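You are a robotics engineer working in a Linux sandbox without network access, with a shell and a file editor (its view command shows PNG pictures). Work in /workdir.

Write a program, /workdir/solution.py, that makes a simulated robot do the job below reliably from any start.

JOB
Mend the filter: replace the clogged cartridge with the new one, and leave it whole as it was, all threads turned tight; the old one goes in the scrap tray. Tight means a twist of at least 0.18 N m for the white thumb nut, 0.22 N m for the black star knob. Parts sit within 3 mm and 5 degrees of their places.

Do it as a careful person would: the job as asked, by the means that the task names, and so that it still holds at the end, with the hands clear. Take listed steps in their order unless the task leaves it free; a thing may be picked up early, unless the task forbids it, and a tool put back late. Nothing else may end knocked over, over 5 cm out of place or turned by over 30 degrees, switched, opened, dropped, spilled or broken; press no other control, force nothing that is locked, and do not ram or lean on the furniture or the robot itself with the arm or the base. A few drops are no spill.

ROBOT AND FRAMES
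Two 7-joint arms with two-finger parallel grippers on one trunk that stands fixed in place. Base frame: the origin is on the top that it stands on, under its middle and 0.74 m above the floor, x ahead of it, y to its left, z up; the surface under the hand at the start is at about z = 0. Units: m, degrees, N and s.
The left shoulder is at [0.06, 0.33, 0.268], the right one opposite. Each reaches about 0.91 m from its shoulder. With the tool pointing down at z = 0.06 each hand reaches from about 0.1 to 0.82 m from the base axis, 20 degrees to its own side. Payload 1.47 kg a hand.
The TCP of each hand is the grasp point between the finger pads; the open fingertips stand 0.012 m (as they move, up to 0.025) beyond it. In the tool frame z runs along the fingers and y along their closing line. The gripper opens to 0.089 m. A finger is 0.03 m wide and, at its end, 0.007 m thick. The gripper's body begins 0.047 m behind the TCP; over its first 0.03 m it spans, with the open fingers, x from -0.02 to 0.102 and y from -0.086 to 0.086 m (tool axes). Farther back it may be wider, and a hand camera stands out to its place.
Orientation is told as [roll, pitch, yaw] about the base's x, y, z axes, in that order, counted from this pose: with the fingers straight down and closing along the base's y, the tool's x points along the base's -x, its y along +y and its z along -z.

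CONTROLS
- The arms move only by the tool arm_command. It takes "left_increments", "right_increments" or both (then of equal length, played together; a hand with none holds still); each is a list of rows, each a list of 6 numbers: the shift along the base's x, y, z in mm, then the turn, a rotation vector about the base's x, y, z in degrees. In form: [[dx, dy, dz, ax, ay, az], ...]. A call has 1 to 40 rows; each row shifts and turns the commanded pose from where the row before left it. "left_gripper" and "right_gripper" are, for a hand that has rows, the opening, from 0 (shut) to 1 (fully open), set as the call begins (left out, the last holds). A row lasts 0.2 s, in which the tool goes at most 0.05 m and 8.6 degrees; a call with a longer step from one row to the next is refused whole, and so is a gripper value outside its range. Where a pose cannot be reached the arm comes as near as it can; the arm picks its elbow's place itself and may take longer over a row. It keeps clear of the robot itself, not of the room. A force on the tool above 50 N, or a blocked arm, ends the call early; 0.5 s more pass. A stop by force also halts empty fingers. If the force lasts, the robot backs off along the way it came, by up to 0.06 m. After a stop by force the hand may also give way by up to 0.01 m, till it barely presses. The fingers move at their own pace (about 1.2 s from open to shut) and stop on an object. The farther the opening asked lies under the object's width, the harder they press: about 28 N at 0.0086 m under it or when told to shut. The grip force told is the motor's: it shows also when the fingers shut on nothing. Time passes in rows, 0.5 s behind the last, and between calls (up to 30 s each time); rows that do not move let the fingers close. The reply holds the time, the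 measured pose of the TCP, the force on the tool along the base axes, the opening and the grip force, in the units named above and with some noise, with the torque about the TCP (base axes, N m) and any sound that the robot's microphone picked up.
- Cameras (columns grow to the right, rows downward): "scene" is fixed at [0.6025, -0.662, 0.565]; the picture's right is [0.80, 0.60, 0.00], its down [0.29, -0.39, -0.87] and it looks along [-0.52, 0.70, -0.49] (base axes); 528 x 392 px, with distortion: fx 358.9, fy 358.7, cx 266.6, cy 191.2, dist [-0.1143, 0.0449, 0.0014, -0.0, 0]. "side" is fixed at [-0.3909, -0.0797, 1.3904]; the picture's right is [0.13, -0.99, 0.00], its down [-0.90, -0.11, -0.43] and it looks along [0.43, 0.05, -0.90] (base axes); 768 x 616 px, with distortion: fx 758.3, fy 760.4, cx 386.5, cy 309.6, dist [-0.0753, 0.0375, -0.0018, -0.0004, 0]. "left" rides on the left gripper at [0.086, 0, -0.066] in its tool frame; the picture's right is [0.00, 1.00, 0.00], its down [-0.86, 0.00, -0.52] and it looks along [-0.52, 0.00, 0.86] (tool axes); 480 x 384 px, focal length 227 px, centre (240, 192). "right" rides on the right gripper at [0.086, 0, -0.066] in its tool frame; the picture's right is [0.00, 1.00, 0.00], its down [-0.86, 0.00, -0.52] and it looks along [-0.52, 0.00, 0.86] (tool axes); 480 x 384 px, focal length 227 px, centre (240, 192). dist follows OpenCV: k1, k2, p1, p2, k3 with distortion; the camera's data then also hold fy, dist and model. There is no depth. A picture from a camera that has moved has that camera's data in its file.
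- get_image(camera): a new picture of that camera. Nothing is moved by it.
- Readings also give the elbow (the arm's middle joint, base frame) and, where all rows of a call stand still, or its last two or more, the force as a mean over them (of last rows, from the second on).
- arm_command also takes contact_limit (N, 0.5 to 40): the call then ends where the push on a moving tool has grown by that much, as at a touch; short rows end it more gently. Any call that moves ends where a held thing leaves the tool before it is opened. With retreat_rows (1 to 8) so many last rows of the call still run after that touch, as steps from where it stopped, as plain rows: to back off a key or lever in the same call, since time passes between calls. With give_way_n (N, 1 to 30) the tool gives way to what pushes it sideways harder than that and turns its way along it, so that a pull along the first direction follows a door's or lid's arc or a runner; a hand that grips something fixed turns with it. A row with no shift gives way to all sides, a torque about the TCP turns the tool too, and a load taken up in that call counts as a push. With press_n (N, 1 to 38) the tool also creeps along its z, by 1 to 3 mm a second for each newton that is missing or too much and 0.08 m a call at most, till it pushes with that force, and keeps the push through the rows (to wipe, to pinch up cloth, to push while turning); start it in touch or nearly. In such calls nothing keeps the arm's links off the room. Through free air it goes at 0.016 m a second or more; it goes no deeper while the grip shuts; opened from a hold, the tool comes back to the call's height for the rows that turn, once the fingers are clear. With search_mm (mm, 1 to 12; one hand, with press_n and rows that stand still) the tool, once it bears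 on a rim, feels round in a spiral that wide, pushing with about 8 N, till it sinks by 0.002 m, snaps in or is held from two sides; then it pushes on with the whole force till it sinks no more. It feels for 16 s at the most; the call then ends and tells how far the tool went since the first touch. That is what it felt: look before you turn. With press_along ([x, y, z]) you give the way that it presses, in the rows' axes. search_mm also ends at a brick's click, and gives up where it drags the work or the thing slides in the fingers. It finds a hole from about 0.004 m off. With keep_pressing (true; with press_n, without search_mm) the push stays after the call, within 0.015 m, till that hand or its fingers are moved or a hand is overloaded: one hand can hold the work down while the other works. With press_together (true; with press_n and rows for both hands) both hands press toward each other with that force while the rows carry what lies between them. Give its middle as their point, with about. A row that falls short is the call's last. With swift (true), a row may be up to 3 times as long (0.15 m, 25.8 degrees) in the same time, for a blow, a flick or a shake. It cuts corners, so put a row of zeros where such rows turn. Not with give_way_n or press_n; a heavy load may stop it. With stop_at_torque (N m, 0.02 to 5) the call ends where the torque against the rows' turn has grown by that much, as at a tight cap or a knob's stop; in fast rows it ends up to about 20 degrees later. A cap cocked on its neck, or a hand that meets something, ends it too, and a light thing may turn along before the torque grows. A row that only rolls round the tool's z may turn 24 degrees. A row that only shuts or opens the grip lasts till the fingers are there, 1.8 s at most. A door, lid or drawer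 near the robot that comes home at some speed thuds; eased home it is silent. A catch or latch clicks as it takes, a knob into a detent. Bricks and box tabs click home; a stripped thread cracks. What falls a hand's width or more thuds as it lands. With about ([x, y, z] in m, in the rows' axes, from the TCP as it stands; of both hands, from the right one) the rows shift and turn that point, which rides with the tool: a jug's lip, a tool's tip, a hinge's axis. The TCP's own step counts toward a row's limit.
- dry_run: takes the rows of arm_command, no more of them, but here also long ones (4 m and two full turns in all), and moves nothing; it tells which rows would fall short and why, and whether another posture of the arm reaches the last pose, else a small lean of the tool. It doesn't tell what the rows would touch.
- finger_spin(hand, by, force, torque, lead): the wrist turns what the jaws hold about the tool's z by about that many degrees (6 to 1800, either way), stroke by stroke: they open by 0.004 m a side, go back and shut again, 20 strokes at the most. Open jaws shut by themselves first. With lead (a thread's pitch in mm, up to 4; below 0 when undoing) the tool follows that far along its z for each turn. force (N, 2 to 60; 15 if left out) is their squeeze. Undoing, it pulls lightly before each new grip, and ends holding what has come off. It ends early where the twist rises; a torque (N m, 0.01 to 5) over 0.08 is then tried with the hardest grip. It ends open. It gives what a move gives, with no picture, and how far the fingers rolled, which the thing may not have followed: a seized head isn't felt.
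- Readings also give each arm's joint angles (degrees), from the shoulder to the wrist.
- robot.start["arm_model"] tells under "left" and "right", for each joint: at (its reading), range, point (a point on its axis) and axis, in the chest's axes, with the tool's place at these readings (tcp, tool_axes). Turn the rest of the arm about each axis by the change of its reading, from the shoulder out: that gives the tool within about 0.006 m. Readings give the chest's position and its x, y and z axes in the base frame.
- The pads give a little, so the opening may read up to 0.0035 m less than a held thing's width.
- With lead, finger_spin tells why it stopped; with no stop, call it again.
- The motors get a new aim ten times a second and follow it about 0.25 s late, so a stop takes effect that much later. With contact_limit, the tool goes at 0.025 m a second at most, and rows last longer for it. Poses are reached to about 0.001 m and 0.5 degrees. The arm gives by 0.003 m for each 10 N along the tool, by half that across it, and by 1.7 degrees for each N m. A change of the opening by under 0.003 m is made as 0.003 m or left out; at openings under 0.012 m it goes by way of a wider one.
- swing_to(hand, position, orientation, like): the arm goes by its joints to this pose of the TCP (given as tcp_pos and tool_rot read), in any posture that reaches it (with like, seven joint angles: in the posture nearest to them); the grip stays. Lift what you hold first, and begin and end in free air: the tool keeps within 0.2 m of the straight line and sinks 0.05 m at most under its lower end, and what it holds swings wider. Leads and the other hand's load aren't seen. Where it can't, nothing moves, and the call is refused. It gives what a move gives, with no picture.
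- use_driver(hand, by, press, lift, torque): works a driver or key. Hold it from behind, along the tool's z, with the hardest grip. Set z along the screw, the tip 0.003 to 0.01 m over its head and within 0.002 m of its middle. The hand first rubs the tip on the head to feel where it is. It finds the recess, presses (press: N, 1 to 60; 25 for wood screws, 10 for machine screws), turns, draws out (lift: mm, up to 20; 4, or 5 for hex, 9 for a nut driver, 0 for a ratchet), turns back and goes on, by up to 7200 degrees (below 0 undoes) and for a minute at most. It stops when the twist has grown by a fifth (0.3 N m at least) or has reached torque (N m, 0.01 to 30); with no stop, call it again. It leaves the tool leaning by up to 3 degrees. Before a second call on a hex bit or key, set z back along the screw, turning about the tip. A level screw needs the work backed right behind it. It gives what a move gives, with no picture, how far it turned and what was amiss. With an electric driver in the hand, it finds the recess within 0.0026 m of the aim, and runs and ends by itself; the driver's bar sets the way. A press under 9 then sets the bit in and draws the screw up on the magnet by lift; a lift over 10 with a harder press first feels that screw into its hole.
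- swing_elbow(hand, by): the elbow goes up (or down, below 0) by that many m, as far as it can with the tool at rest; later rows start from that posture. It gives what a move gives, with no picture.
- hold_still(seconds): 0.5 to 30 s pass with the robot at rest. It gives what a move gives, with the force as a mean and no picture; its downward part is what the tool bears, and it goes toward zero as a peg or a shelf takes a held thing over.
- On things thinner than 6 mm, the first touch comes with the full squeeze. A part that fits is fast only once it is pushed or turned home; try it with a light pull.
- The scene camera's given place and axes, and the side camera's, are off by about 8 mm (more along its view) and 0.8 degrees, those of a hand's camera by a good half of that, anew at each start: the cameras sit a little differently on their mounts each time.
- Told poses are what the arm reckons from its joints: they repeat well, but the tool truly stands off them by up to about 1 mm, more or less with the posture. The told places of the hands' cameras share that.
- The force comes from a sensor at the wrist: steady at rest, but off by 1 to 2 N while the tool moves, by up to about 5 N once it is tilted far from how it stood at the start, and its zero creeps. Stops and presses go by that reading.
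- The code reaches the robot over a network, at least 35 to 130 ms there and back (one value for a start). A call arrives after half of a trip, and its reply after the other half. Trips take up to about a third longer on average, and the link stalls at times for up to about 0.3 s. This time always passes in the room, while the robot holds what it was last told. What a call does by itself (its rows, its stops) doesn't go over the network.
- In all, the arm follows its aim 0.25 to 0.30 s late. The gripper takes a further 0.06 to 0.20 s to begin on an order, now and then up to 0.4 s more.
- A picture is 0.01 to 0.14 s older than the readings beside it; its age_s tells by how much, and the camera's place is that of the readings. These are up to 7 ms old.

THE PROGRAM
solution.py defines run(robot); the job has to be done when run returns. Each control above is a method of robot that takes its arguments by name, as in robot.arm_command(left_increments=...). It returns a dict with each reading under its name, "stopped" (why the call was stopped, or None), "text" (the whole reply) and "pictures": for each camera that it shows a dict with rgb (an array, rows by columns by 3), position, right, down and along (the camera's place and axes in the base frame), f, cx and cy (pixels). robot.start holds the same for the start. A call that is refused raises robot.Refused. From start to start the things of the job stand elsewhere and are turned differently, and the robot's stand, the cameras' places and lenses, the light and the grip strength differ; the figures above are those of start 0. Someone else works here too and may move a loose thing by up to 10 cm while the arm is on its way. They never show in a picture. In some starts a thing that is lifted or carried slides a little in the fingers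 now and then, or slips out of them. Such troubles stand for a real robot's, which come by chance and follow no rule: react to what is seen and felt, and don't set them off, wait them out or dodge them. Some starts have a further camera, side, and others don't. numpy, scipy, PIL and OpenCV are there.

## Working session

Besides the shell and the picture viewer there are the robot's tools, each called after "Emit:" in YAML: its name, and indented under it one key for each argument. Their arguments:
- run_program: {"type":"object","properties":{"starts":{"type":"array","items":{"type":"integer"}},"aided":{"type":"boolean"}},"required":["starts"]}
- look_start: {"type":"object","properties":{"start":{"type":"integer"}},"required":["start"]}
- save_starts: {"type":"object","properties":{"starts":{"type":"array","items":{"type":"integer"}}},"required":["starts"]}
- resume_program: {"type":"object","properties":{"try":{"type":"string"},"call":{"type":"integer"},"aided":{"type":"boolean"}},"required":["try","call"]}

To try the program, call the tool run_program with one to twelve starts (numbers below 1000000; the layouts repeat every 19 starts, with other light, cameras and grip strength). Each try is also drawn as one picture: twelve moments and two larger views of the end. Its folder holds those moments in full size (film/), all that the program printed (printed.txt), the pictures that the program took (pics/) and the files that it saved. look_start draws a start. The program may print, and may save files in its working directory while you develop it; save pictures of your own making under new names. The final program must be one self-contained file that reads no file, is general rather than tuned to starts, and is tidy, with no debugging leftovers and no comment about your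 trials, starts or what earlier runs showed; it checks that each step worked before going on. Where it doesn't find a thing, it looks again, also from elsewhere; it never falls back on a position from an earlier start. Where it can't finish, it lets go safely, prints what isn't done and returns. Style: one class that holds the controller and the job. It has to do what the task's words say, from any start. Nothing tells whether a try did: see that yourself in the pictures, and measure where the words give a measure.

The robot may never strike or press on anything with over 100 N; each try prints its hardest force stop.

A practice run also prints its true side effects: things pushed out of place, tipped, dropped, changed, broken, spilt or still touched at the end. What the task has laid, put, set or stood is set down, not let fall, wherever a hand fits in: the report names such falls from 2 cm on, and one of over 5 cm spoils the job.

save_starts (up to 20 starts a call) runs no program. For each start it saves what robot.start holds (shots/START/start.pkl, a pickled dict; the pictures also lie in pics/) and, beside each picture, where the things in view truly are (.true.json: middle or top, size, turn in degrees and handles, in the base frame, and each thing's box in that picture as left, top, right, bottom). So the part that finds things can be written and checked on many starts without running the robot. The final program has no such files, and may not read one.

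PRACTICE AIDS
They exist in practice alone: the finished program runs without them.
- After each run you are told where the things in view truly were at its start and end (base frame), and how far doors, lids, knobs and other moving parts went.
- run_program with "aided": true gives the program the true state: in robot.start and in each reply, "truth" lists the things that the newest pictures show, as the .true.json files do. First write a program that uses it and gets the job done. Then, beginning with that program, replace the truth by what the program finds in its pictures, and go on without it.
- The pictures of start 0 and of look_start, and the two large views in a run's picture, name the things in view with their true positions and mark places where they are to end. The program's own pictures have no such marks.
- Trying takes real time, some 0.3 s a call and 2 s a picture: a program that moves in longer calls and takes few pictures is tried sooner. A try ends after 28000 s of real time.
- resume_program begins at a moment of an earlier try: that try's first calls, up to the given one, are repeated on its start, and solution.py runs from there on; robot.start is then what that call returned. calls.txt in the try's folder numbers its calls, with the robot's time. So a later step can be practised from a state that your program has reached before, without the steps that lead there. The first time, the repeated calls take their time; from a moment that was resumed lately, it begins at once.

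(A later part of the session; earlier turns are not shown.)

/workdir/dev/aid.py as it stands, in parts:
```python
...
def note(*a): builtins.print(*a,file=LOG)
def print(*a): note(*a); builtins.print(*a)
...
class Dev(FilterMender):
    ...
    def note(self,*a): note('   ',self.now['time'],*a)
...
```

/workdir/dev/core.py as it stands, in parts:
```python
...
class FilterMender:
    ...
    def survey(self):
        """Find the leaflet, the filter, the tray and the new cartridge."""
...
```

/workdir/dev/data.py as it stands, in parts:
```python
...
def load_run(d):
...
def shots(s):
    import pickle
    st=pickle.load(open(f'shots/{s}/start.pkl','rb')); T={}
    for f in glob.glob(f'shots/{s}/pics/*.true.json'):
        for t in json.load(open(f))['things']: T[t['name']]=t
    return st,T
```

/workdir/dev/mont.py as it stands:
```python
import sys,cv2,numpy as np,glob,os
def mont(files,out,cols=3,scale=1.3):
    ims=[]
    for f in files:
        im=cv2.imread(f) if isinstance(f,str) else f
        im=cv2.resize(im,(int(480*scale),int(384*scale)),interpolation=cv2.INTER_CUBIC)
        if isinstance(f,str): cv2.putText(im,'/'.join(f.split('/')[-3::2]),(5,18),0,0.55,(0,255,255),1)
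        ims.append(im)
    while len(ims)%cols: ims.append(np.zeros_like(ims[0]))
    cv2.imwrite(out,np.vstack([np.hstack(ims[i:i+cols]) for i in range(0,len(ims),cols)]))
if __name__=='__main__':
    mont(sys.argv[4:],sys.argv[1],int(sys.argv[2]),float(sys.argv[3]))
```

```bash
cd /workdir; cat dev/aid.py; cat dev/data.py
```

```text
import json,traceback,builtins
LOG=open('notes.txt','w',buffering=1)
def note(*a): builtins.print(*a,file=LOG)
def print(*a): note(*a); builtins.print(*a)
np.set_printoptions(precision=4,suppress=True,linewidth=200)
NAMES={'knob':'black star knob','bell':'clear filter bell','nut':'white thumb nut','old cartridge':'clogged cartridge','new cartridge':'cartridge','tray':'scrap tray','leaflet':'leaflet'}
def mm(x): return (np.asarray(x)*1000).round(1)
class Dev(FilterMender):
    truth={}; shots=0
    def note(self,*a): note('   ',self.now['time'],*a)
    def call(self,control,**k):
        held=self.held
        try: r=super().call(control,**k)
        except RuntimeError as e:
            self.note('CALL FAILED',control,e,self.now.get('stopped'),self.tcp(),self.now.get('heard')); raise
        if control=='get_image':
            for t in r.get('truth') or []: self.truth[t['name']]=t
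            p=r['pictures'][k['camera']]; self.shots+=1
            with open('log.jsonl','a') as f: f.write(json.dumps(dict(cam=k['camera'],position=list(map(float,p['position'])),held=self.held,truth=r.get('truth'),mount={h:e.tolist() for h,e in self.mount_error.items()},now={a:b for a,b in self.now.items() if a.startswith(('left','right','time'))}))+'\n')
        else:
            if r['stopped'] and not any(s in r['stopped'] for s in('as much as','come off','rose to')): self.note(control,'STOPPED',r['stopped'],self.tcp())
            if r.get('heard'): self.note('HEARD',r['heard'])
            if control=='swing_to':
                d=np.abs(self.read('joint angles')-k['like']).max(); e=np.linalg.norm(self.tcp()-k['position'])
                if d>25 or e>0.002: self.note('swing off',np.array(k['like']).round(),self.read('joint angles'),e)
            if control=='swing_elbow': self.note('elbow',self.read('joint angles'))
            if control=='finger_spin' and r['stopped']: self.note('spin',r['stopped'][:22],self.tcp()[2])
        return r
    def off(self,name):
        t=self.truth.get(NAMES[name])
        if not t or name not in self.places: return t and (t['centre'],t['tilt'])
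        return 'err',mm(self.places[name]+self.spines[name]*PARTS[name].height/2-t['centre']),'tilt',round(np.degrees(np.arccos(self.spines[name][2]))),t['tilt']
    def fit(self,*a,**k):
        r=super().fit(*a,**k); self.qs=getattr(self,'qs',[])[-3:]+[round(float(r[1]),2)]; return r
    def locate(self,name,view):
        self.qs=[]; r=super().locate(name,view); self.note('locate',name,r,self.qs,*(self.off(name) or ())); return r
    def sight(self,view,name,spread):
        r=super().sight(view,name,spread)
        if spread<.005: self.note('sight',name,r,self.qs[-1],mm(self.places['filter']),mm(self.mount_error[self.hand]))
        return r
    def search(self,name):
        super().search(name); self.note('FOUND',name,self.places[name],self.spines[name],*(self.off(name) or ()))
    def examine(self,name,spot):
        r=super().examine(name,spot); self.note('examine',name,spot,np.round(r[:2],2),r[2],r[3],self.truth.get(NAMES[name])); return r
    def examine_rod(self,name):
        r=super().examine_rod(name); self.note('examine rod',name,np.round(r[:2],2),r[2],*(self.off(name) or ())); return r
    def find_leaflet(self):
        r=super().find_leaflet(); t=self.truth.get('leaflet'); self.note('leaflet',r,t and (t['centre'],t['yaw'])); return r
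    def spots(self,views,name,around,reach):
        r=super().spots(views,name,around,reach)
        if reach>.15: self.note('spots',name,[(mm(p).round().tolist(),round(float(s),2)) for p,s in r[:2]],self.truth.get(NAMES.get(name,'clear filter bell'),{}).get('centre'))
        return r
    def in_hand(self,tag):
        if not self.truth: return
        v=self.look(); t=self.truth.get(NAMES[self.held]); p=PARTS[self.held]
        if t:
            o=np.array(t['centre'])-self.tcp()-self.axes()@(self.offset+self.spine*p.height/2); d=o@self.facing(self.read('tool_rot')[2])
            self.note('SLID' if np.abs(d).max()>.002 or (t['tilt']>2 and self.lean==p.lean) else 'in hand',tag,self.held,mm(d),t['tilt'])
    def check_hold(self):
        self.in_hand('mount'); super().check_hold()
    def travel(self,position,axes):
        if self.held: self.in_hand('before')
        super().travel(position,axes)
        if self.held: self.in_hand('after'); self.note('joints',self.read('joint angles'))
    def rows(self,rows,**k):
        r=super().rows(rows,**k)
        if 'search_mm' in k: self.note('SEARCHED',self.held,r,self.tcp())
        return r
def wrap(n):
    base=getattr(Dev,n)
    def f(self,*a):
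        note(self.now['time'],n,self.hand,self.held,a[:1] if n!='bring' else a)
        try: return base(self,*a)
        except (RuntimeError,LookupError) as e:
            note('TROUBLE',n,e); raise
    setattr(Dev,n,f)
for n in ('take_off','pick_up','set_down','mount','scrap','search','get_bearings','back_off','survey'): wrap(n)
def run(robot):
    d=Dev(robot)
    try: d.work(); note('END',d.now['time'],d.shots,[(t['name'],t.get('centre'),t.get('tilt')) for t in d.truth.values() if 'tilt' in t])
    except Exception: print('CRASH',traceback.format_exc()[-900:])
import json,glob,os,cv2,numpy as np
np.set_printoptions(precision=4,suppress=True,linewidth=200)
NAMES={'knob':'black star knob','bell':'clear filter bell','nut':'white thumb nut','old cartridge':'clogged cartridge','new cartridge':'cartridge','tray':'scrap tray','leaflet':'leaflet'}
def load_pic(f):
    j=json.load(open(f[:-4]+'.json')); j['rgb']=cv2.imread(f)[...,::-1].copy(); j['file']=f
    return j
def load_run(d):
    L=[json.loads(l) for l in open(d+'/log.jsonl')]
    files=sorted(f for f in glob.glob(d+'/pics/*.png') if not os.path.basename(f).startswith('000'))
    out=[];i=0
    for e in L:
        while not files[i].endswith('_%s.png'%e['cam']): i+=1
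        e['file']=files[i]; i+=1
        e['T']={t['name']:t for t in e['truth'] or []}
        out.append(e)
    return out
def proj(pic,P):
    d=np.asarray(P,float)-pic['position']; z=d@pic['along']; x=d@pic['right']/z; y=d@pic['down']/z
    if 'dist' in pic:
        k1,k2=pic['dist'][:2]; r2=x*x+y*y; s=1+k1*r2+k2*r2*r2; x,y=x*s,y*s
    return np.stack([pic['f']*x+pic['cx'],pic.get('fy',pic['f'])*y+pic['cy']],-1),z
def shots(s):
    import pickle
    st=pickle.load(open(f'shots/{s}/start.pkl','rb')); T={}
    for f in glob.glob(f'shots/{s}/pics/*.true.json'):
        for t in json.load(open(f))['things']: T[t['name']]=t
    return st,T
```

```bash
cd /workdir; ls runs/025_start1 runs/025_start1/pics | head -120; grep -n "" runs/025_start1/calls.txt | sed -n 40,75p | cut -c1-260
```

```text
runs/025_start1:
calls.txt
film
film.png
log.jsonl
notes.txt
pics
printed.txt
solution.py

runs/025_start1/pics:
000_left.json
000_left.png
000_right.json
000_right.png
000_scene.json
000_scene.png
000_side.json
000_side.png
001_scene.json
001_scene.png
002_side.json
002_side.png
003_left.json
003_left.png
004_right.json
004_right.png
009_left.json
009_left.png
015_left.json
015_left.png
021_right.json
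021_right.png
027_right.json
027_right.png
033_left.json
033_left.png
039_left.json
039_left.png
045_right.json
045_right.png
051_right.json
051_right.png
057_left.json
057_left.png
060_left.json
060_left.png
064_left.json
064_left.png
068_left.json
068_left.png
086_left.json
086_left.png
089_left.json
089_left.png
093_left.json
093_left.png
096_left.json
096_left.png
099_left.json
099_left.png
103_left.json
103_left.png
107_left.json
107_left.png
112_left.json
112_left.png
121_left.json
121_left.png
124_left.json
124_left.png
129_left.json
129_left.png
132_left.json
132_left.png
149_left.json
149_left.png
152_left.json
152_left.png
156_left.json
156_left.png
162_left.json
162_left.png
170_left.json
170_left.png
173_left.json
173_left.png
174_left.json
174_left.png
175_scene.json
175_scene.png
176_side.json
176_side.png
177_left.json
177_left.png
180_left.json
180_left.png
184_left.json
184_left.png
188_left.json
188_left.png
193_left.json
193_left.png
195_left.json
195_left.png
40:40 90.3 s swing_to
41:41 91.7 s swing_to
42:42 93.4 s swing_to
43:43 95.2 s swing_to
44:44 95.3 s get_image
45:45 98.1 s swing_to
46:46 98.2 s get_image
47:47 100.8 s swing_to
48:48 103.3 s swing_to
49:49 103.4 s get_image
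50:50 106.3 s arm_command
51:51 108.8 s swing_to
52:52 108.8 s get_image
53:53 111.6 s arm_command
54:54 112.4 s arm_command
55:55 113.2 s arm_command
56:56 114.0 s arm_command
57:57 116.0 s arm_command
58:58 183.8 s finger_spin
59:59 246.9 s finger_spin
60:60 293.5 s finger_spin
61:61 294.3 s arm_command
62:62 295.4 s arm_command
63:63 296.6 s arm_command
64:64 298.2 s arm_command
65:65 299.1 s swing_elbow
66:66 299.6 s get_image
67:67 308.1 s arm_command
68:68 308.9 s arm_command
69:69 309.0 s get_image
70:70 310.4 s arm_command
71:71 312.3 s arm_command
72:72 312.7 s get_image
73:73 315.8 s arm_command
74:74 316.6 s arm_command
75:75 316.6 s get_image
```

```bash
cd /workdir; P=runs/025_start1/pics; python3 dev/mont.py v/a.png 3 1 $P/089_left.png $P/103_left.png $P/176_side.png $P/188_left.png $P/193_left.png $P/195_left.png; python3 - <<'E'
import sys; sys.path.insert(0,'dev')
from data import *
L=load_run('runs/025_start1')
for e in L:
    T=e['T']
    print(e['file'][-14:],e['now']['time'],e['held'],[ (k[:6],T[k]['centre'][:2],T[k].get('yaw')) for k in ('leaflet','clear filter bell') if k in T and (k=='leaflet' or e['now']['time']>350)], e['now']['left_contact_force'])
E
```

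```text
/001_scene.png 0.0 None [('leafle', [0.481, -0.262], -86.0)] [0.0, 0.0, 0.0]
s/002_side.png 0.0 None [('leafle', [0.481, -0.262], -86.0)] [0.0, 0.0, 0.0]
s/003_left.png 0.0 None [('leafle', [0.481, -0.262], -86.0)] [0.0, 0.0, 0.0]
/004_right.png 0.0 None [('leafle', [0.481, -0.262], -86.0)] [0.0, 0.0, 0.0]
s/009_left.png 8.7 None [('leafle', [0.481, -0.262], -86.0)] [1.3, 0.0, 0.1]
s/015_left.png 16.9 None [('leafle', [0.481, -0.262], -86.0)] [0.2, -0.2, -0.5]
/021_right.png 26.6 None [('leafle', [0.481, -0.262], -86.0)] [0.2, 0.0, -0.1]
/027_right.png 34.5 None [] [0.2, 0.1, -0.1]
s/033_left.png 49.4 None [] [1.1, 0.1, -0.2]
s/039_left.png 56.7 None [] [0.0, 0.3, -0.2]
/045_right.png 71.6 None [] [0.1, 0.1, 0.0]
/051_right.png 78.8 None [('leafle', [0.481, -0.262], -86.0)] [0.1, 0.2, -0.1]
s/057_left.png 95.2 None [('leafle', [0.481, -0.262], -86.0)] [0.2, 0.2, 0.0]
s/060_left.png 98.1 None [('leafle', [0.481, -0.262], -86.0)] [-0.3, 0.0, -0.3]
s/064_left.png 103.3 None [('leafle', [0.481, -0.262], -86.0)] [-0.2, 0.0, -0.2]
s/068_left.png 108.8 None [('leafle', [0.481, -0.262], -86.0)] [0.0, 0.2, -0.2]
s/086_left.png 299.1 knob [('leafle', [0.481, -0.262], -86.0)] [-0.1, 0.1, -0.8]
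s/089_left.png 308.9 knob [('leafle', [0.504, -0.265], -91.0)] [-1.1, 0.1, -0.1]
s/093_left.png 312.3 knob [('leafle', [0.51, -0.265], -92.0)] [0.0, 0.1, -0.9]
s/096_left.png 316.6 knob [('leafle', [0.51, -0.265], -92.0)] [0.0, 0.0, -0.9]
s/099_left.png 321.0 knob [('leafle', [0.51, -0.265], -92.0)] [-0.1, 0.1, -1.0]
s/103_left.png 325.6 knob [('leafle', [0.51, -0.265], -92.0)] [0.1, 0.0, -0.9]
s/107_left.png 331.5 None [('leafle', [0.51, -0.265], -92.0)] [-0.1, 0.0, -0.7]
s/112_left.png 337.6 None [('leafle', [0.51, -0.265], -92.0)] [-0.1, 0.0, -0.5]
s/121_left.png 353.1 bell [('leafle', [0.51, -0.265], -92.0), ('clear ', [0.219, -0.03], -90.0)] [0.0, 0.2, -1.6]
s/124_left.png 360.1 bell [('leafle', [0.51, -0.265], -92.0), ('clear ', [0.395, 0.145], -50.0)] [-0.1, 0.2, -1.5]
s/129_left.png 366.1 None [('leafle', [0.51, -0.265], -92.0), ('clear ', [0.394, 0.144], -48.0)] [-0.1, 0.3, -0.2]
s/132_left.png 368.9 None [('leafle', [0.51, -0.265], -92.0), ('clear ', [0.394, 0.144], -48.0)] [0.1, 0.2, -0.4]
s/149_left.png 578.2 nut [('leafle', [0.51, -0.265], -92.0), ('clear ', [0.394, 0.144], -48.0)] [0.5, 0.2, -0.8]
s/152_left.png 589.5 nut [('clear ', [0.394, 0.144], -48.0)] [0.5, 0.2, -0.7]
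s/156_left.png 595.5 None [('clear ', [0.394, 0.144], -48.0)] [0.4, 0.3, -0.5]
s/162_left.png 601.9 None [('leafle', [0.51, -0.265], -92.0), ('clear ', [0.394, 0.144], -48.0)] [0.7, -0.4, -1.1]
s/170_left.png 620.5 old cartridge [('leafle', [0.51, -0.265], -92.0), ('clear ', [0.394, 0.144], -48.0)] [0.6, -0.2, -2.0]
s/173_left.png 626.9 old cartridge [('clear ', [0.394, 0.144], -48.0)] [0.2, -0.3, -1.9]
s/174_left.png 626.9 old cartridge [('clear ', [0.394, 0.144], -48.0)] [0.2, -0.3, -1.9]
/175_scene.png 626.9 old cartridge [('clear ', [0.394, 0.144], -48.0)] [0.2, -0.3, -1.9]
s/176_side.png 626.9 old cartridge [('clear ', [0.394, 0.144], -48.0)] [0.2, -0.3, -1.9]
s/177_left.png 626.9 old cartridge [('clear ', [0.394, 0.144], -48.0)] [0.2, -0.3, -1.9]
s/180_left.png 630.3 old cartridge [('clear ', [0.394, 0.144], -48.0)] [0.1, -0.1, -1.9]
s/184_left.png 635.9 None [('clear ', [0.394, 0.144], -48.0)] [0.3, -0.2, -1.1]
s/188_left.png 641.6 None [('leafle', [0.51, -0.265], -92.0), ('clear ', [0.432, 0.083], -48.0)] [0.8, 0.1, -1.5]
s/193_left.png 647.8 None [('leafle', [0.51, -0.265], -92.0), ('clear ', [0.432, 0.083], -48.0)] [0.5, -0.1, -1.2]
s/195_left.png 650.2 None [('leafle', [0.51, -0.265], -92.0), ('clear ', [0.432, 0.083], -48.0)] [0.3, 0.0, -1.4]
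```

View /workdir/v/a.png

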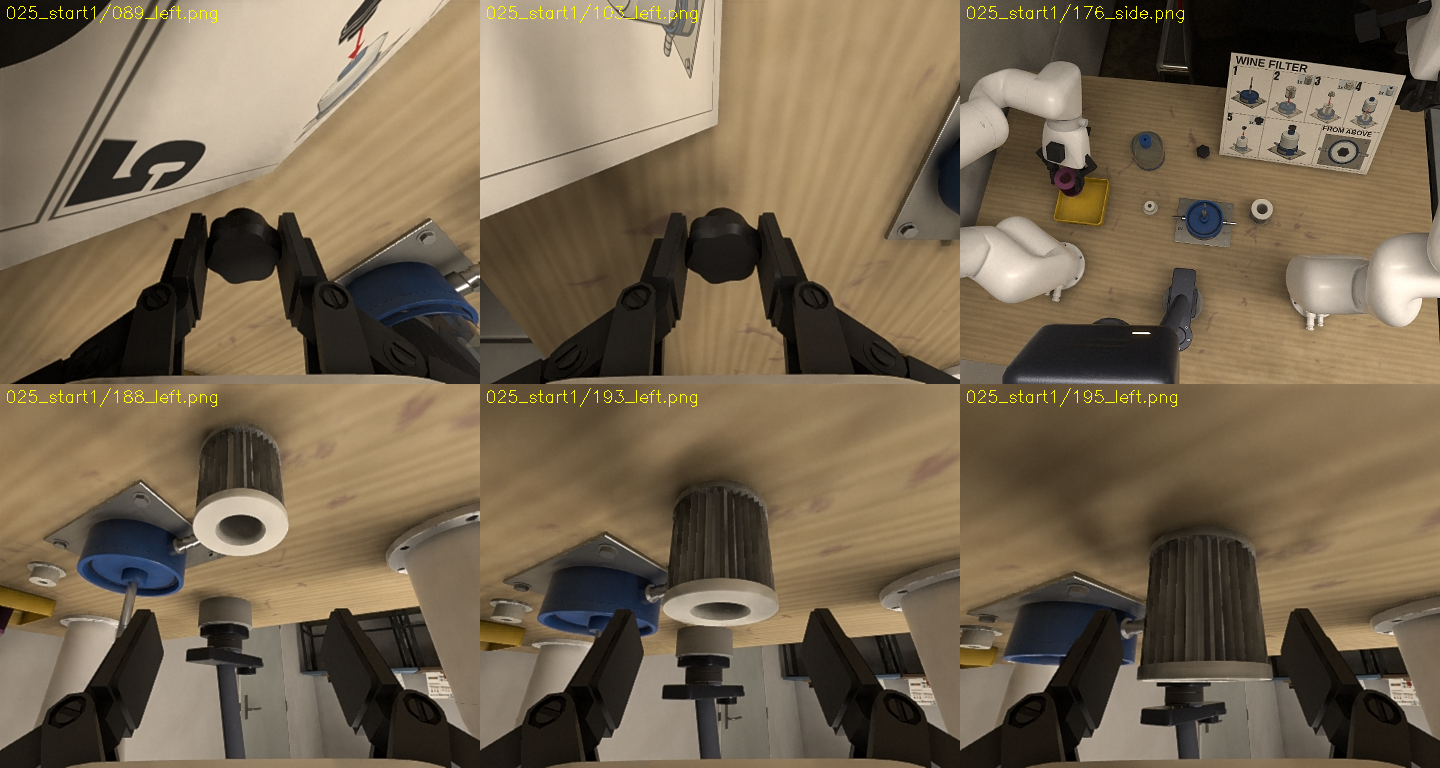

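```bash
cd /workdir; P=runs/025_start1/pics; python3 dev/mont.py v/a.png 4 0.8 $P/001_scene.png $P/003_left.png $P/004_right.png $P/009_left.png $P/015_left.png $P/021_right.png $P/027_right.png $P/033_left.png $P/039_left.png $P/045_right.png $P/051_right.png $P/057_left.png; ls runs | tr '\n' ' '; cat dev/mont.py
```

```text
002_start2 003_start2 004_start2 005_start2 006_start2 007_start2 008_start2 009_start2 010_start2 011_start2 012_start2 013_start2 014_start2 015_start2 016_start2 017_start2 018_start2 019_start2 020_start2 021_start2 022_start2 023_start0 023_start1 023_start4 023_start9 024_start0 024_start1 024_start10 024_start11 024_start12 024_start13 024_start3 024_start5 024_start6 024_start7 024_start8 024_start9 025_start1 import sys,cv2,numpy as np,glob,os
def mont(files,out,cols=3,scale=1.3):
    ims=[]
    for f in files:
        im=cv2.imread(f) if isinstance(f,str) else f
        im=cv2.resize(im,(int(480*scale),int(384*scale)),interpolation=cv2.INTER_CUBIC)
        if isinstance(f,str): cv2.putText(im,'/'.join(f.split('/')[-3::2]),(5,18),0,0.55,(0,255,255),1)
        ims.append(im)
    while len(ims)%cols: ims.append(np.zeros_like(ims[0]))
    cv2.imwrite(out,np.vstack([np.hstack(ims[i:i+cols]) for i in range(0,len(ims),cols)]))
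if __name__=='__main__':
    mont(sys.argv[4:],sys.argv[1],int(sys.argv[2]),float(sys.argv[3]))
```

View /workdir/v/a.png

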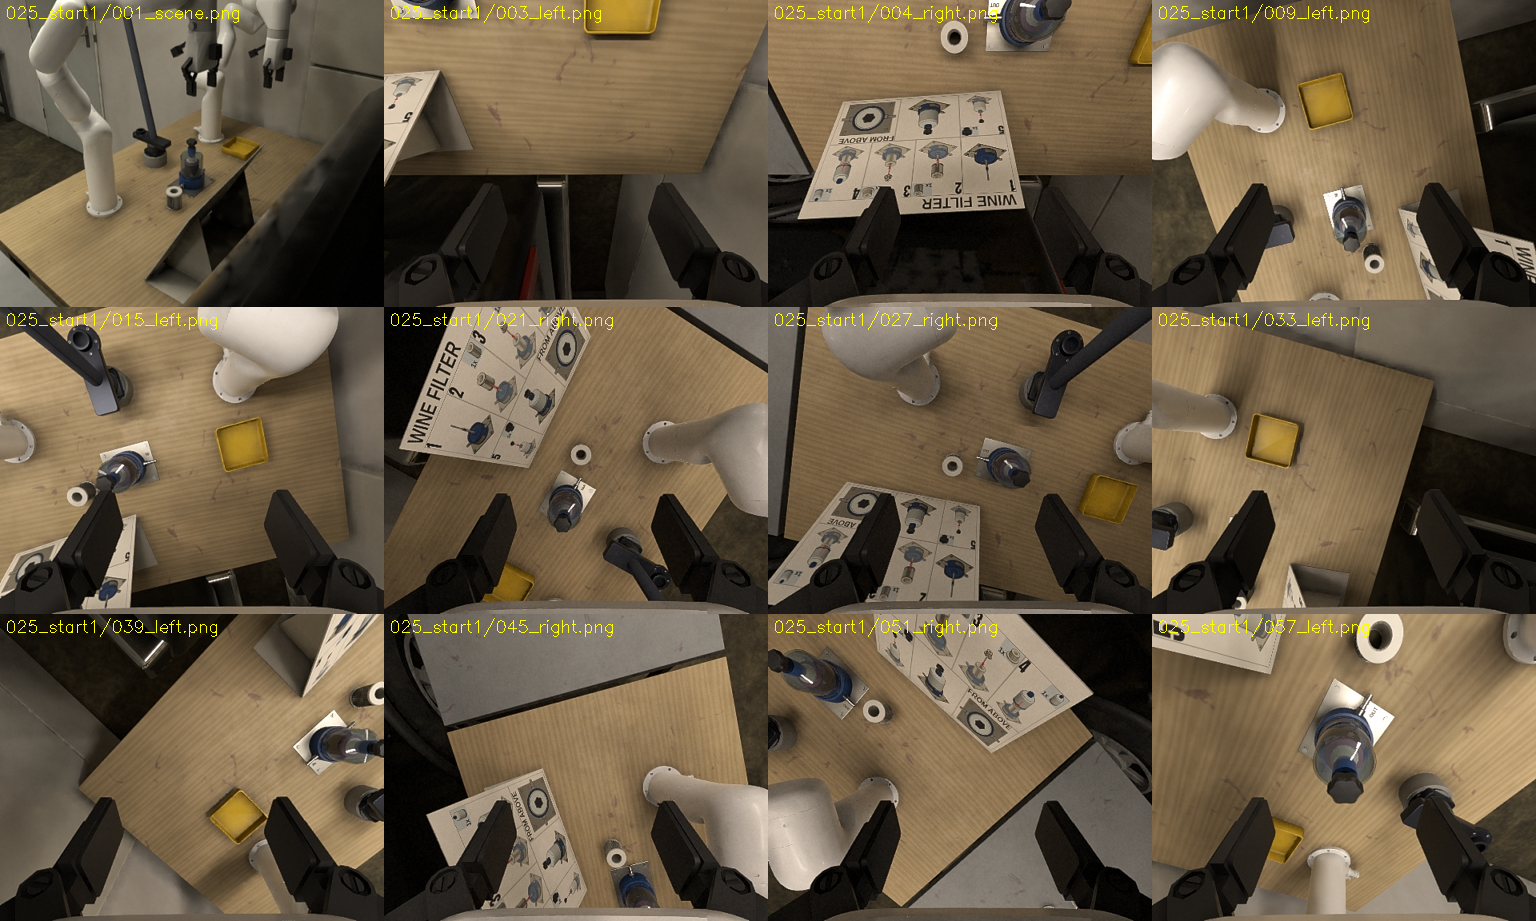

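```bash
cd /workdir; cat > dev/survey_only.py <<'E'

def run(robot):
    d=Dev(robot)
    try:
        d.survey(); note('END',d.now['time'],d.hand)
    except Exception: print('CRASH',traceback.format_exc()[-600:])
E
cat dev/core.py dev/aid.py dev/survey_only.py > solution.py; python3 - <<'E'
import sys; sys.path.insert(0,'dev')
from data import *
for s in range(19):
    st,T=shots(s); l=T.get('leaflet')
    print(s,list(st['pictures']),l and (l['centre'][:2],l['yaw']),T['cartridge']['centre'][:2] if 'cartridge' in T else None,T['scrap tray']['centre'][:2],T['black star knob']['centre'][:2])
E
```

```text
Traceback (most recent call last):
  File "<stdin>", line 5, in <module>
KeyError: 'scrap tray'
```

Emit:
run_program:
  starts: [0,2,3,4,5,6,7,8,9,10]
  aided: true

```text
start 0: the program ran to its end; ended at 59 s after 30 calls; force stops 0; side effects: none; picture: runs/026_start0/film.png
truly, at the start (base frame, m): cartridge middle [0.094, -0.097, 0.03], turned -177.0 degrees; clear filter bell middle [0.22, -0.03, 0.091], turned -90.0 degrees; white thumb nut middle [0.22, -0.03, 0.104], turned -90.0 degrees; black star knob middle [0.22, -0.03, 0.161], turned -90.0 degrees; clogged cartridge middle [0.22, -0.03, 0.064], turned -90.0 degrees; filter scrap top [0.24, 0.305, 0.004], turned -90.0 degrees; leaflet middle [0.468, -0.165, 0.133], turned -90.0 degrees
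truly, at the end (base frame, m): cartridge middle [0.094, -0.097, 0.03], turned -177.0 degrees; clear filter bell middle [0.22, -0.03, 0.091], turned -90.0 degrees; white thumb nut middle [0.22, -0.03, 0.104], turned -90.0 degrees; black star knob middle [0.22, -0.03, 0.161], turned -90.0 degrees; clogged cartridge middle [0.22, -0.03, 0.064], turned -90.0 degrees; filter scrap top [0.24, 0.305, 0.004], turned -90.0 degrees; leaflet middle [0.468, -0.165, 0.133], turned -90.0 degrees; scrap tray middle [0.24, 0.305, 0.015], turned -90.0 degrees

start 2: the program ran to its end; ended at 59 s after 30 calls; force stops 0; side effects: none; picture: runs/026_start2/film.png
truly, at the start (base frame, m): cartridge middle [0.238, -0.319, 0.03], turned 156.0 degrees; clear filter bell middle [0.22, -0.03, 0.091], turned -90.0 degrees; white thumb nut middle [0.22, -0.03, 0.104], turned -90.0 degrees; black star knob middle [0.22, -0.03, 0.161], turned -90.0 degrees; clogged cartridge middle [0.22, -0.03, 0.064], turned -90.0 degrees; filter scrap top [0.24, 0.305, 0.004], turned -90.0 degrees; leaflet middle [0.47, -0.115, 0.133], turned -94.0 degrees; scrap tray middle [0.24, 0.305, 0.015], turned -90.0 degrees
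truly, at the end (base frame, m): cartridge middle [0.238, -0.319, 0.03], turned 156.0 degrees; clear filter bell middle [0.22, -0.03, 0.091], turned -90.0 degrees; white thumb nut middle [0.22, -0.03, 0.104], turned -90.0 degrees; black star knob middle [0.22, -0.03, 0.161], turned -90.0 degrees; clogged cartridge middle [0.22, -0.03, 0.064], turned -90.0 degrees; filter scrap top [0.24, 0.305, 0.004], turned -90.0 degrees; leaflet middle [0.47, -0.115, 0.133], turned -94.0 degrees; scrap tray middle [0.24, 0.305, 0.015], turned -90.0 degrees

start 3: the program ran to its end; ended at 59 s after 30 calls; force stops 0; side effects: none; picture: runs/026_start3/film.png
truly, at the start (base frame, m): cartridge middle [0.182, -0.316, 0.03], turned 140.0 degrees; clear filter bell middle [0.22, -0.03, 0.091], turned -90.0 degrees; white thumb nut middle [0.22, -0.03, 0.104], turned -90.0 degrees; black star knob middle [0.22, -0.03, 0.161], turned -90.0 degrees; clogged cartridge middle [0.22, -0.03, 0.064], turned -90.0 degrees; filter scrap top [0.24, 0.305, 0.004], turned -90.0 degrees; leaflet middle [0.462, -0.34, 0.133], turned -108.0 degrees; scrap tray middle [0.24, 0.305, 0.015], turned -90.0 degrees
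truly, at the end (base frame, m): cartridge middle [0.182, -0.316, 0.03], turned 140.0 degrees; clear filter bell middle [0.22, -0.03, 0.091], turned -90.0 degrees; white thumb nut middle [0.22, -0.03, 0.104], turned -90.0 degrees; black star knob middle [0.22, -0.03, 0.161], turned -90.0 degrees; clogged cartridge middle [0.22, -0.03, 0.064], turned -90.0 degrees; filter scrap top [0.24, 0.305, 0.004], turned -90.0 degrees; scrap tray middle [0.24, 0.305, 0.015], turned -90.0 degrees; leaflet middle [0.462, -0.34, 0.133], turned -108.0 degrees

start 4: the program ran to its end; ended at 60 s after 29 calls; force stops 0; side effects: none; picture: runs/026_start4/film.png
truly, at the start (base frame, m): cartridge middle [0.248, 0.069, 0.03], turned 3.0 degrees; clear filter bell middle [0.177, -0.064, 0.091], turned 135.0 degrees; white thumb nut middle [0.177, -0.064, 0.104], turned 135.0 degrees; black star knob middle [0.177, -0.064, 0.161], turned 135.0 degrees; clogged cartridge middle [0.177, -0.064, 0.064], turned 135.0 degrees; filter scrap top [0.4, -0.315, 0.004], turned 135.0 degrees; scrap tray middle [0.4, -0.315, 0.015], turned 135.0 degrees
truly, at the end (base frame, m): cartridge middle [0.248, 0.069, 0.03], turned 3.0 degrees; clear filter bell middle [0.177, -0.064, 0.091], turned 135.0 degrees; white thumb nut middle [0.177, -0.064, 0.104], turned 135.0 degrees; black star knob middle [0.177, -0.064, 0.161], turned 135.0 degrees; clogged cartridge middle [0.177, -0.064, 0.064], turned 135.0 degrees; filter scrap top [0.4, -0.315, 0.004], turned 135.0 degrees; scrap tray middle [0.4, -0.315, 0.015], turned 135.0 degrees

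start 5: the program ran to its end; ended at 57 s after 30 calls; force stops 0; side effects: none; picture: runs/026_start5/film.png
truly, at the start (base frame, m): cartridge middle [0.215, -0.269, 0.03], turned -119.0 degrees; clear filter bell middle [0.22, -0.03, 0.091], turned -90.0 degrees; white thumb nut middle [0.22, -0.03, 0.104], turned -90.0 degrees; black star knob middle [0.22, -0.03, 0.161], turned -90.0 degrees; clogged cartridge middle [0.22, -0.03, 0.064], turned -90.0 degrees; filter scrap top [0.24, 0.305, 0.004], turned -90.0 degrees; leaflet middle [0.479, -0.108, 0.133], turned -94.0 degrees; scrap tray middle [0.24, 0.305, 0.015], turned -90.0 degrees
truly, at the end (base frame, m): cartridge middle [0.215, -0.269, 0.03], turned -119.0 degrees; clear filter bell middle [0.22, -0.03, 0.091], turned -90.0 degrees; white thumb nut middle [0.22, -0.03, 0.104], turned -90.0 degrees; black star knob middle [0.22, -0.03, 0.161], turned -90.0 degrees; clogged cartridge middle [0.22, -0.03, 0.064], turned -90.0 degrees; filter scrap top [0.24, 0.305, 0.004], turned -90.0 degrees; leaflet middle [0.479, -0.108, 0.133], turned -94.0 degrees; scrap tray middle [0.24, 0.305, 0.015], turned -90.0 degrees

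start 6: the program ran to its end; ended at 58 s after 30 calls; force stops 0; side effects: none; picture: runs/026_start6/film.png
truly, at the start (base frame, m): cartridge middle [0.255, -0.208, 0.03], turned -50.0 degrees; clear filter bell middle [0.22, -0.03, 0.091], turned -90.0 degrees; white thumb nut middle [0.22, -0.03, 0.104], turned -90.0 degrees; black star knob middle [0.22, -0.03, 0.161], turned -90.0 degrees; clogged cartridge middle [0.22, -0.03, 0.064], turned -90.0 degrees; filter scrap top [0.24, 0.305, 0.004], turned -90.0 degrees; leaflet middle [0.464, -0.34, 0.133], turned -82.0 degrees; scrap tray middle [0.24, 0.305, 0.015], turned -90.0 degrees
truly, at the end (base frame, m): cartridge middle [0.255, -0.208, 0.03], turned -50.0 degrees; clear filter bell middle [0.22, -0.03, 0.091], turned -90.0 degrees; white thumb nut middle [0.22, -0.03, 0.104], turned -90.0 degrees; black star knob middle [0.22, -0.03, 0.161], turned -90.0 degrees; clogged cartridge middle [0.22, -0.03, 0.064], turned -90.0 degrees; filter scrap top [0.24, 0.305, 0.004], turned -90.0 degrees; scrap tray middle [0.24, 0.305, 0.015], turned -90.0 degrees; leaflet middle [0.464, -0.34, 0.133], turned -82.0 degrees

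start 7: the program ran to its end; ended at 61 s after 30 calls; force stops 0; side effects: none; picture: runs/026_start7/film.png
truly, at the start (base frame, m): cartridge middle [0.193, -0.249, 0.03], turned -59.0 degrees; clear filter bell middle [0.22, -0.03, 0.091], turned -90.0 degrees; white thumb nut middle [0.22, -0.03, 0.104], turned -90.0 degrees; black star knob middle [0.22, -0.03, 0.161], turned -90.0 degrees; clogged cartridge middle [0.22, -0.03, 0.064], turned -90.0 degrees; filter scrap top [0.24, 0.305, 0.004], turned -90.0 degrees; leaflet middle [0.481, -0.198, 0.133], turned -96.0 degrees
truly, at the end (base frame, m): cartridge middle [0.193, -0.249, 0.03], turned -59.0 degrees; clear filter bell middle [0.22, -0.03, 0.091], turned -90.0 degrees; white thumb nut middle [0.22, -0.03, 0.104], turned -90.0 degrees; black star knob middle [0.22, -0.03, 0.161], turned -90.0 degrees; clogged cartridge middle [0.22, -0.03, 0.064], turned -90.0 degrees; filter scrap top [0.24, 0.305, 0.004], turned -90.0 degrees; leaflet middle [0.481, -0.198, 0.133], turned -96.0 degrees; scrap tray middle [0.24, 0.305, 0.015], turned -90.0 degrees

start 8: the program ran to its end; ended at 58 s after 29 calls; force stops 0; side effects: none; picture: runs/026_start8/film.png
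truly, at the start (base frame, m): cartridge middle [0.265, -0.12, 0.03], turned -121.0 degrees; clear filter bell middle [0.22, 0.02, 0.091], turned -90.0 degrees; white thumb nut middle [0.22, 0.02, 0.104], turned -90.0 degrees; black star knob middle [0.22, 0.02, 0.161], turned -90.0 degrees; clogged cartridge middle [0.22, 0.02, 0.064], turned -90.0 degrees; filter scrap top [0.24, 0.355, 0.004], turned -90.0 degrees; leaflet middle [0.493, -0.199, 0.133], turned -104.0 degrees; scrap tray middle [0.24, 0.355, 0.015], turned -90.0 degrees
truly, at the end (base frame, m): cartridge middle [0.265, -0.12, 0.03], turned -121.0 degrees; clear filter bell middle [0.22, 0.02, 0.091], turned -90.0 degrees; white thumb nut middle [0.22, 0.02, 0.104], turned -90.0 degrees; black star knob middle [0.22, 0.02, 0.161], turned -90.0 degrees; clogged cartridge middle [0.22, 0.02, 0.064], turned -90.0 degrees; filter scrap top [0.24, 0.355, 0.004], turned -90.0 degrees; leaflet middle [0.493, -0.199, 0.133], turned -104.0 degrees; scrap tray middle [0.24, 0.355, 0.015], turned -90.0 degrees

start 9: the program ran to its end; ended at 61 s after 30 calls; force stops 0; side effects: none; picture: runs/026_start9/film.png
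truly, at the start (base frame, m): cartridge middle [0.336, -0.159, 0.03], turned 90.0 degrees; clear filter bell middle [0.247, -0.078, 0.091], turned -45.0 degrees; white thumb nut middle [0.247, -0.078, 0.104], turned -45.0 degrees; black star knob middle [0.247, -0.078, 0.161], turned -45.0 degrees; clogged cartridge middle [0.247, -0.078, 0.064], turned -45.0 degrees; filter scrap top [0.025, 0.173, 0.004], turned -45.0 degrees; leaflet middle [0.489, 0.025, 0.133], turned -37.0 degrees
truly, at the end (base frame, m): cartridge middle [0.336, -0.159, 0.03], turned 90.0 degrees; clear filter bell middle [0.247, -0.078, 0.091], turned -45.0 degrees; white thumb nut middle [0.247, -0.078, 0.104], turned -45.0 degrees; black star knob middle [0.247, -0.078, 0.161], turned -45.0 degrees; clogged cartridge middle [0.247, -0.078, 0.064], turned -45.0 degrees; filter scrap top [0.025, 0.173, 0.004], turned -45.0 degrees; leaflet middle [0.489, 0.025, 0.133], turned -37.0 degrees; scrap tray middle [0.025, 0.173, 0.015], turned -45.0 degrees

start 10: the program ran to its end; ended at 59 s after 30 calls; force stops 0; side effects: none; picture: runs/026_start10/film.png
truly, at the start (base frame, m): cartridge middle [0.328, -0.203, 0.03], turned 8.0 degrees; clear filter bell middle [0.247, -0.078, 0.091], turned -45.0 degrees; white thumb nut middle [0.247, -0.078, 0.104], turned -45.0 degrees; black star knob middle [0.247, -0.078, 0.161], turned -45.0 degrees; clogged cartridge middle [0.247, -0.078, 0.064], turned -45.0 degrees; filter scrap top [0.025, 0.173, 0.004], turned -45.0 degrees; leaflet middle [0.481, -0.04, 0.133], turned -54.0 degrees
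truly, at the end (base frame, m): cartridge middle [0.328, -0.203, 0.03], turned 8.0 degrees; clear filter bell middle [0.247, -0.078, 0.091], turned -45.0 degrees; white thumb nut middle [0.247, -0.078, 0.104], turned -45.0 degrees; black star knob middle [0.247, -0.078, 0.161], turned -45.0 degrees; clogged cartridge middle [0.247, -0.078, 0.064], turned -45.0 degrees; filter scrap top [0.025, 0.173, 0.004], turned -45.0 degrees; leaflet middle [0.481, -0.04, 0.133], turned -54.0 degrees; scrap tray middle [0.025, 0.173, 0.015], turned -45.0 degrees
```

Emit:
run_program:
  starts: [11,12,13,14,15,16,17,18,23]
  aided: true

```text
start 11: the program ran to its end; ended at 58 s after 30 calls; force stops 0; side effects: none; picture: runs/027_start11/film.png
truly, at the start (base frame, m): cartridge middle [0.271, -0.145, 0.03], turned -101.0 degrees; clear filter bell middle [0.22, -0.03, 0.091], turned -90.0 degrees; white thumb nut middle [0.22, -0.03, 0.104], turned -90.0 degrees; black star knob middle [0.22, -0.03, 0.161], turned -90.0 degrees; clogged cartridge middle [0.22, -0.03, 0.064], turned -90.0 degrees; filter scrap top [0.24, 0.305, 0.004], turned -90.0 degrees; leaflet middle [0.504, -0.178, 0.133], turned -103.0 degrees; scrap tray middle [0.24, 0.305, 0.015], turned -90.0 degrees
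truly, at the end (base frame, m): cartridge middle [0.271, -0.145, 0.03], turned -101.0 degrees; clear filter bell middle [0.22, -0.03, 0.091], turned -90.0 degrees; white thumb nut middle [0.22, -0.03, 0.104], turned -90.0 degrees; black star knob middle [0.22, -0.03, 0.161], turned -90.0 degrees; clogged cartridge middle [0.22, -0.03, 0.064], turned -90.0 degrees; filter scrap top [0.24, 0.305, 0.004], turned -90.0 degrees; leaflet middle [0.504, -0.178, 0.133], turned -103.0 degrees; scrap tray middle [0.24, 0.305, 0.015], turned -90.0 degrees

start 12: the program ran to its end; ended at 58 s after 30 calls; force stops 0; side effects: none; picture: runs/027_start12/film.png
truly, at the start (base frame, m): cartridge middle [0.282, -0.193, 0.03], turned -70.0 degrees; clear filter bell middle [0.22, -0.03, 0.091], turned -90.0 degrees; white thumb nut middle [0.22, -0.03, 0.104], turned -90.0 degrees; black star knob middle [0.22, -0.03, 0.161], turned -90.0 degrees; clogged cartridge middle [0.22, -0.03, 0.064], turned -90.0 degrees; filter scrap top [0.24, 0.305, 0.004], turned -90.0 degrees; leaflet middle [0.459, -0.321, 0.133], turned -97.0 degrees
truly, at the end (base frame, m): cartridge middle [0.282, -0.193, 0.03], turned -70.0 degrees; clear filter bell middle [0.22, -0.03, 0.091], turned -90.0 degrees; white thumb nut middle [0.22, -0.03, 0.104], turned -90.0 degrees; black star knob middle [0.22, -0.03, 0.161], turned -90.0 degrees; clogged cartridge middle [0.22, -0.03, 0.064], turned -90.0 degrees; filter scrap top [0.24, 0.305, 0.004], turned -90.0 degrees; scrap tray middle [0.24, 0.305, 0.015], turned -90.0 degrees; leaflet middle [0.459, -0.321, 0.133], turned -97.0 degrees

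start 13: the program ran to its end; ended at 54 s after 30 calls; force stops 0; side effects: none; picture: runs/027_start13/film.png
truly, at the start (base frame, m): cartridge middle [0.358, -0.32, 0.03], turned -16.0 degrees; clear filter bell middle [0.247, -0.078, 0.091], turned -45.0 degrees; white thumb nut middle [0.247, -0.078, 0.104], turned -45.0 degrees; black star knob middle [0.247, -0.078, 0.161], turned -45.0 degrees; clogged cartridge middle [0.247, -0.078, 0.064], turned -45.0 degrees; filter scrap top [0.025, 0.173, 0.004], turned -45.0 degrees; leaflet middle [0.565, -0.059, 0.133], turned -61.0 degrees
truly, at the end (base frame, m): cartridge middle [0.358, -0.32, 0.03], turned -16.0 degrees; clear filter bell middle [0.247, -0.078, 0.091], turned -45.0 degrees; white thumb nut middle [0.247, -0.078, 0.104], turned -45.0 degrees; black star knob middle [0.247, -0.078, 0.161], turned -45.0 degrees; clogged cartridge middle [0.247, -0.078, 0.064], turned -45.0 degrees; filter scrap top [0.025, 0.173, 0.004], turned -45.0 degrees; leaflet middle [0.565, -0.059, 0.133], turned -61.0 degrees; scrap tray middle [0.025, 0.173, 0.015], turned -45.0 degrees

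start 14: the program ran to its end; ended at 57 s after 29 calls; force stops 0; side effects: none; picture: runs/027_start14/film.png
truly, at the start (base frame, m): cartridge middle [0.142, -0.152, 0.03], turned 112.0 degrees; clear filter bell middle [0.22, -0.03, 0.091], turned -90.0 degrees; white thumb nut middle [0.22, -0.03, 0.104], turned -90.0 degrees; black star knob middle [0.22, -0.03, 0.161], turned -90.0 degrees; clogged cartridge middle [0.22, -0.03, 0.064], turned -90.0 degrees; filter scrap top [0.24, 0.305, 0.004], turned -90.0 degrees; leaflet middle [0.488, -0.201, 0.133], turned -90.0 degrees; scrap tray middle [0.24, 0.305, 0.015], turned -90.0 degrees
truly, at the end (base frame, m): cartridge middle [0.142, -0.152, 0.03], turned 112.0 degrees; clear filter bell middle [0.22, -0.03, 0.091], turned -90.0 degrees; white thumb nut middle [0.22, -0.03, 0.104], turned -90.0 degrees; black star knob middle [0.22, -0.03, 0.161], turned -90.0 degrees; clogged cartridge middle [0.22, -0.03, 0.064], turned -90.0 degrees; filter scrap top [0.24, 0.305, 0.004], turned -90.0 degrees; leaflet middle [0.488, -0.201, 0.133], turned -90.0 degrees; scrap tray middle [0.24, 0.305, 0.015], turned -90.0 degrees

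start 15: the program ran to its end; ended at 57 s after 29 calls; force stops 0; side effects: none; picture: runs/027_start15/film.png
truly, at the start (base frame, m): cartridge middle [0.285, -0.182, 0.03], turned -16.0 degrees; clear filter bell middle [0.22, -0.03, 0.091], turned -90.0 degrees; white thumb nut middle [0.22, -0.03, 0.104], turned -90.0 degrees; black star knob middle [0.22, -0.03, 0.161], turned -90.0 degrees; clogged cartridge middle [0.22, -0.03, 0.064], turned -90.0 degrees; filter scrap top [0.24, 0.305, 0.004], turned -90.0 degrees; leaflet middle [0.445, -0.264, 0.133], turned -94.0 degrees; scrap tray middle [0.24, 0.305, 0.015], turned -90.0 degrees
truly, at the end (base frame, m): cartridge middle [0.285, -0.182, 0.03], turned -16.0 degrees; clear filter bell middle [0.22, -0.03, 0.091], turned -90.0 degrees; white thumb nut middle [0.22, -0.03, 0.104], turned -90.0 degrees; black star knob middle [0.22, -0.03, 0.161], turned -90.0 degrees; clogged cartridge middle [0.22, -0.03, 0.064], turned -90.0 degrees; filter scrap top [0.24, 0.305, 0.004], turned -90.0 degrees; leaflet middle [0.445, -0.264, 0.133], turned -94.0 degrees; scrap tray middle [0.24, 0.305, 0.015], turned -90.0 degrees

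start 16: the program ran to its end; ended at 55 s after 30 calls; force stops 0; side effects: none; picture: runs/027_start16/film.png
truly, at the start (base frame, m): cartridge middle [0.371, -0.173, 0.03], turned 163.0 degrees; clear filter bell middle [0.247, -0.078, 0.091], turned -45.0 degrees; white thumb nut middle [0.247, -0.078, 0.104], turned -45.0 degrees; black star knob middle [0.247, -0.078, 0.161], turned -45.0 degrees; clogged cartridge middle [0.247, -0.078, 0.064], turned -45.0 degrees; filter scrap top [0.025, 0.173, 0.004], turned -45.0 degrees; leaflet middle [0.468, 0.04, 0.133], turned -46.0 degrees
truly, at the end (base frame, m): cartridge middle [0.371, -0.173, 0.03], turned 163.0 degrees; clear filter bell middle [0.247, -0.078, 0.091], turned -45.0 degrees; white thumb nut middle [0.247, -0.078, 0.104], turned -45.0 degrees; black star knob middle [0.247, -0.078, 0.161], turned -45.0 degrees; clogged cartridge middle [0.247, -0.078, 0.064], turned -45.0 degrees; filter scrap top [0.025, 0.173, 0.004], turned -45.0 degrees; leaflet middle [0.468, 0.04, 0.133], turned -46.0 degrees; scrap tray middle [0.025, 0.173, 0.015], turned -45.0 degrees

start 17: the program ran to its end; ended at 59 s after 30 calls; force stops 0; side effects: none; picture: runs/027_start17/film.png
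truly, at the start (base frame, m): cartridge middle [0.138, -0.198, 0.03], turned -174.0 degrees; clear filter bell middle [0.22, 0.02, 0.091], turned -90.0 degrees; white thumb nut middle [0.22, 0.02, 0.104], turned -90.0 degrees; black star knob middle [0.22, 0.02, 0.161], turned -90.0 degrees; clogged cartridge middle [0.22, 0.02, 0.064], turned -90.0 degrees; filter scrap top [0.24, 0.355, 0.004], turned -90.0 degrees; leaflet middle [0.436, -0.232, 0.133], turned -103.0 degrees; scrap tray middle [0.24, 0.355, 0.015], turned -90.0 degrees
truly, at the end (base frame, m): cartridge middle [0.138, -0.198, 0.03], turned -174.0 degrees; clear filter bell middle [0.22, 0.02, 0.091], turned -90.0 degrees; white thumb nut middle [0.22, 0.02, 0.104], turned -90.0 degrees; black star knob middle [0.22, 0.02, 0.161], turned -90.0 degrees; clogged cartridge middle [0.22, 0.02, 0.064], turned -90.0 degrees; filter scrap top [0.24, 0.355, 0.004], turned -90.0 degrees; leaflet middle [0.436, -0.232, 0.133], turned -103.0 degrees; scrap tray middle [0.24, 0.355, 0.015], turned -90.0 degrees

start 18: the program ran to its end; ended at 56 s after 30 calls; force stops 0; side effects: none; picture: runs/027_start18/film.png
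truly, at the start (base frame, m): cartridge middle [0.137, -0.179, 0.03], turned 76.0 degrees; clear filter bell middle [0.22, -0.03, 0.091], turned -90.0 degrees; white thumb nut middle [0.22, -0.03, 0.104], turned -90.0 degrees; black star knob middle [0.22, -0.03, 0.161], turned -90.0 degrees; clogged cartridge middle [0.22, -0.03, 0.064], turned -90.0 degrees; filter scrap top [0.24, 0.305, 0.004], turned -90.0 degrees; leaflet middle [0.426, -0.335, 0.133], turned -91.0 degrees
truly, at the end (base frame, m): cartridge middle [0.137, -0.179, 0.03], turned 76.0 degrees; clear filter bell middle [0.22, -0.03, 0.091], turned -90.0 degrees; white thumb nut middle [0.22, -0.03, 0.104], turned -90.0 degrees; black star knob middle [0.22, -0.03, 0.161], turned -90.0 degrees; clogged cartridge middle [0.22, -0.03, 0.064], turned -90.0 degrees; filter scrap top [0.24, 0.305, 0.004], turned -90.0 degrees; scrap tray middle [0.24, 0.305, 0.015], turned -90.0 degrees; leaflet middle [0.426, -0.335, 0.133], turned -91.0 degrees

start 23: the program ran to its end; ended at 57 s after 30 calls; force stops 0; side effects: none; picture: runs/027_start23/film.png
truly, at the start (base frame, m): cartridge middle [0.248, 0.069, 0.03], turned 3.0 degrees; clear filter bell middle [0.177, -0.064, 0.091], turned 135.0 degrees; white thumb nut middle [0.177, -0.064, 0.104], turned 135.0 degrees; black star knob middle [0.177, -0.064, 0.161], turned 135.0 degrees; clogged cartridge middle [0.177, -0.064, 0.064], turned 135.0 degrees; filter scrap top [0.4, -0.315, 0.004], turned 135.0 degrees; scrap tray middle [0.4, -0.315, 0.015], turned 135.0 degrees
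truly, at the end (base frame, m): cartridge middle [0.248, 0.069, 0.03], turned 3.0 degrees; clear filter bell middle [0.177, -0.064, 0.091], turned 135.0 degrees; white thumb nut middle [0.177, -0.064, 0.104], turned 135.0 degrees; black star knob middle [0.177, -0.064, 0.161], turned 135.0 degrees; clogged cartridge middle [0.177, -0.064, 0.064], turned 135.0 degrees; filter scrap top [0.4, -0.315, 0.004], turned 135.0 degrees; scrap tray middle [0.4, -0.315, 0.015], turned 135.0 degrees
```

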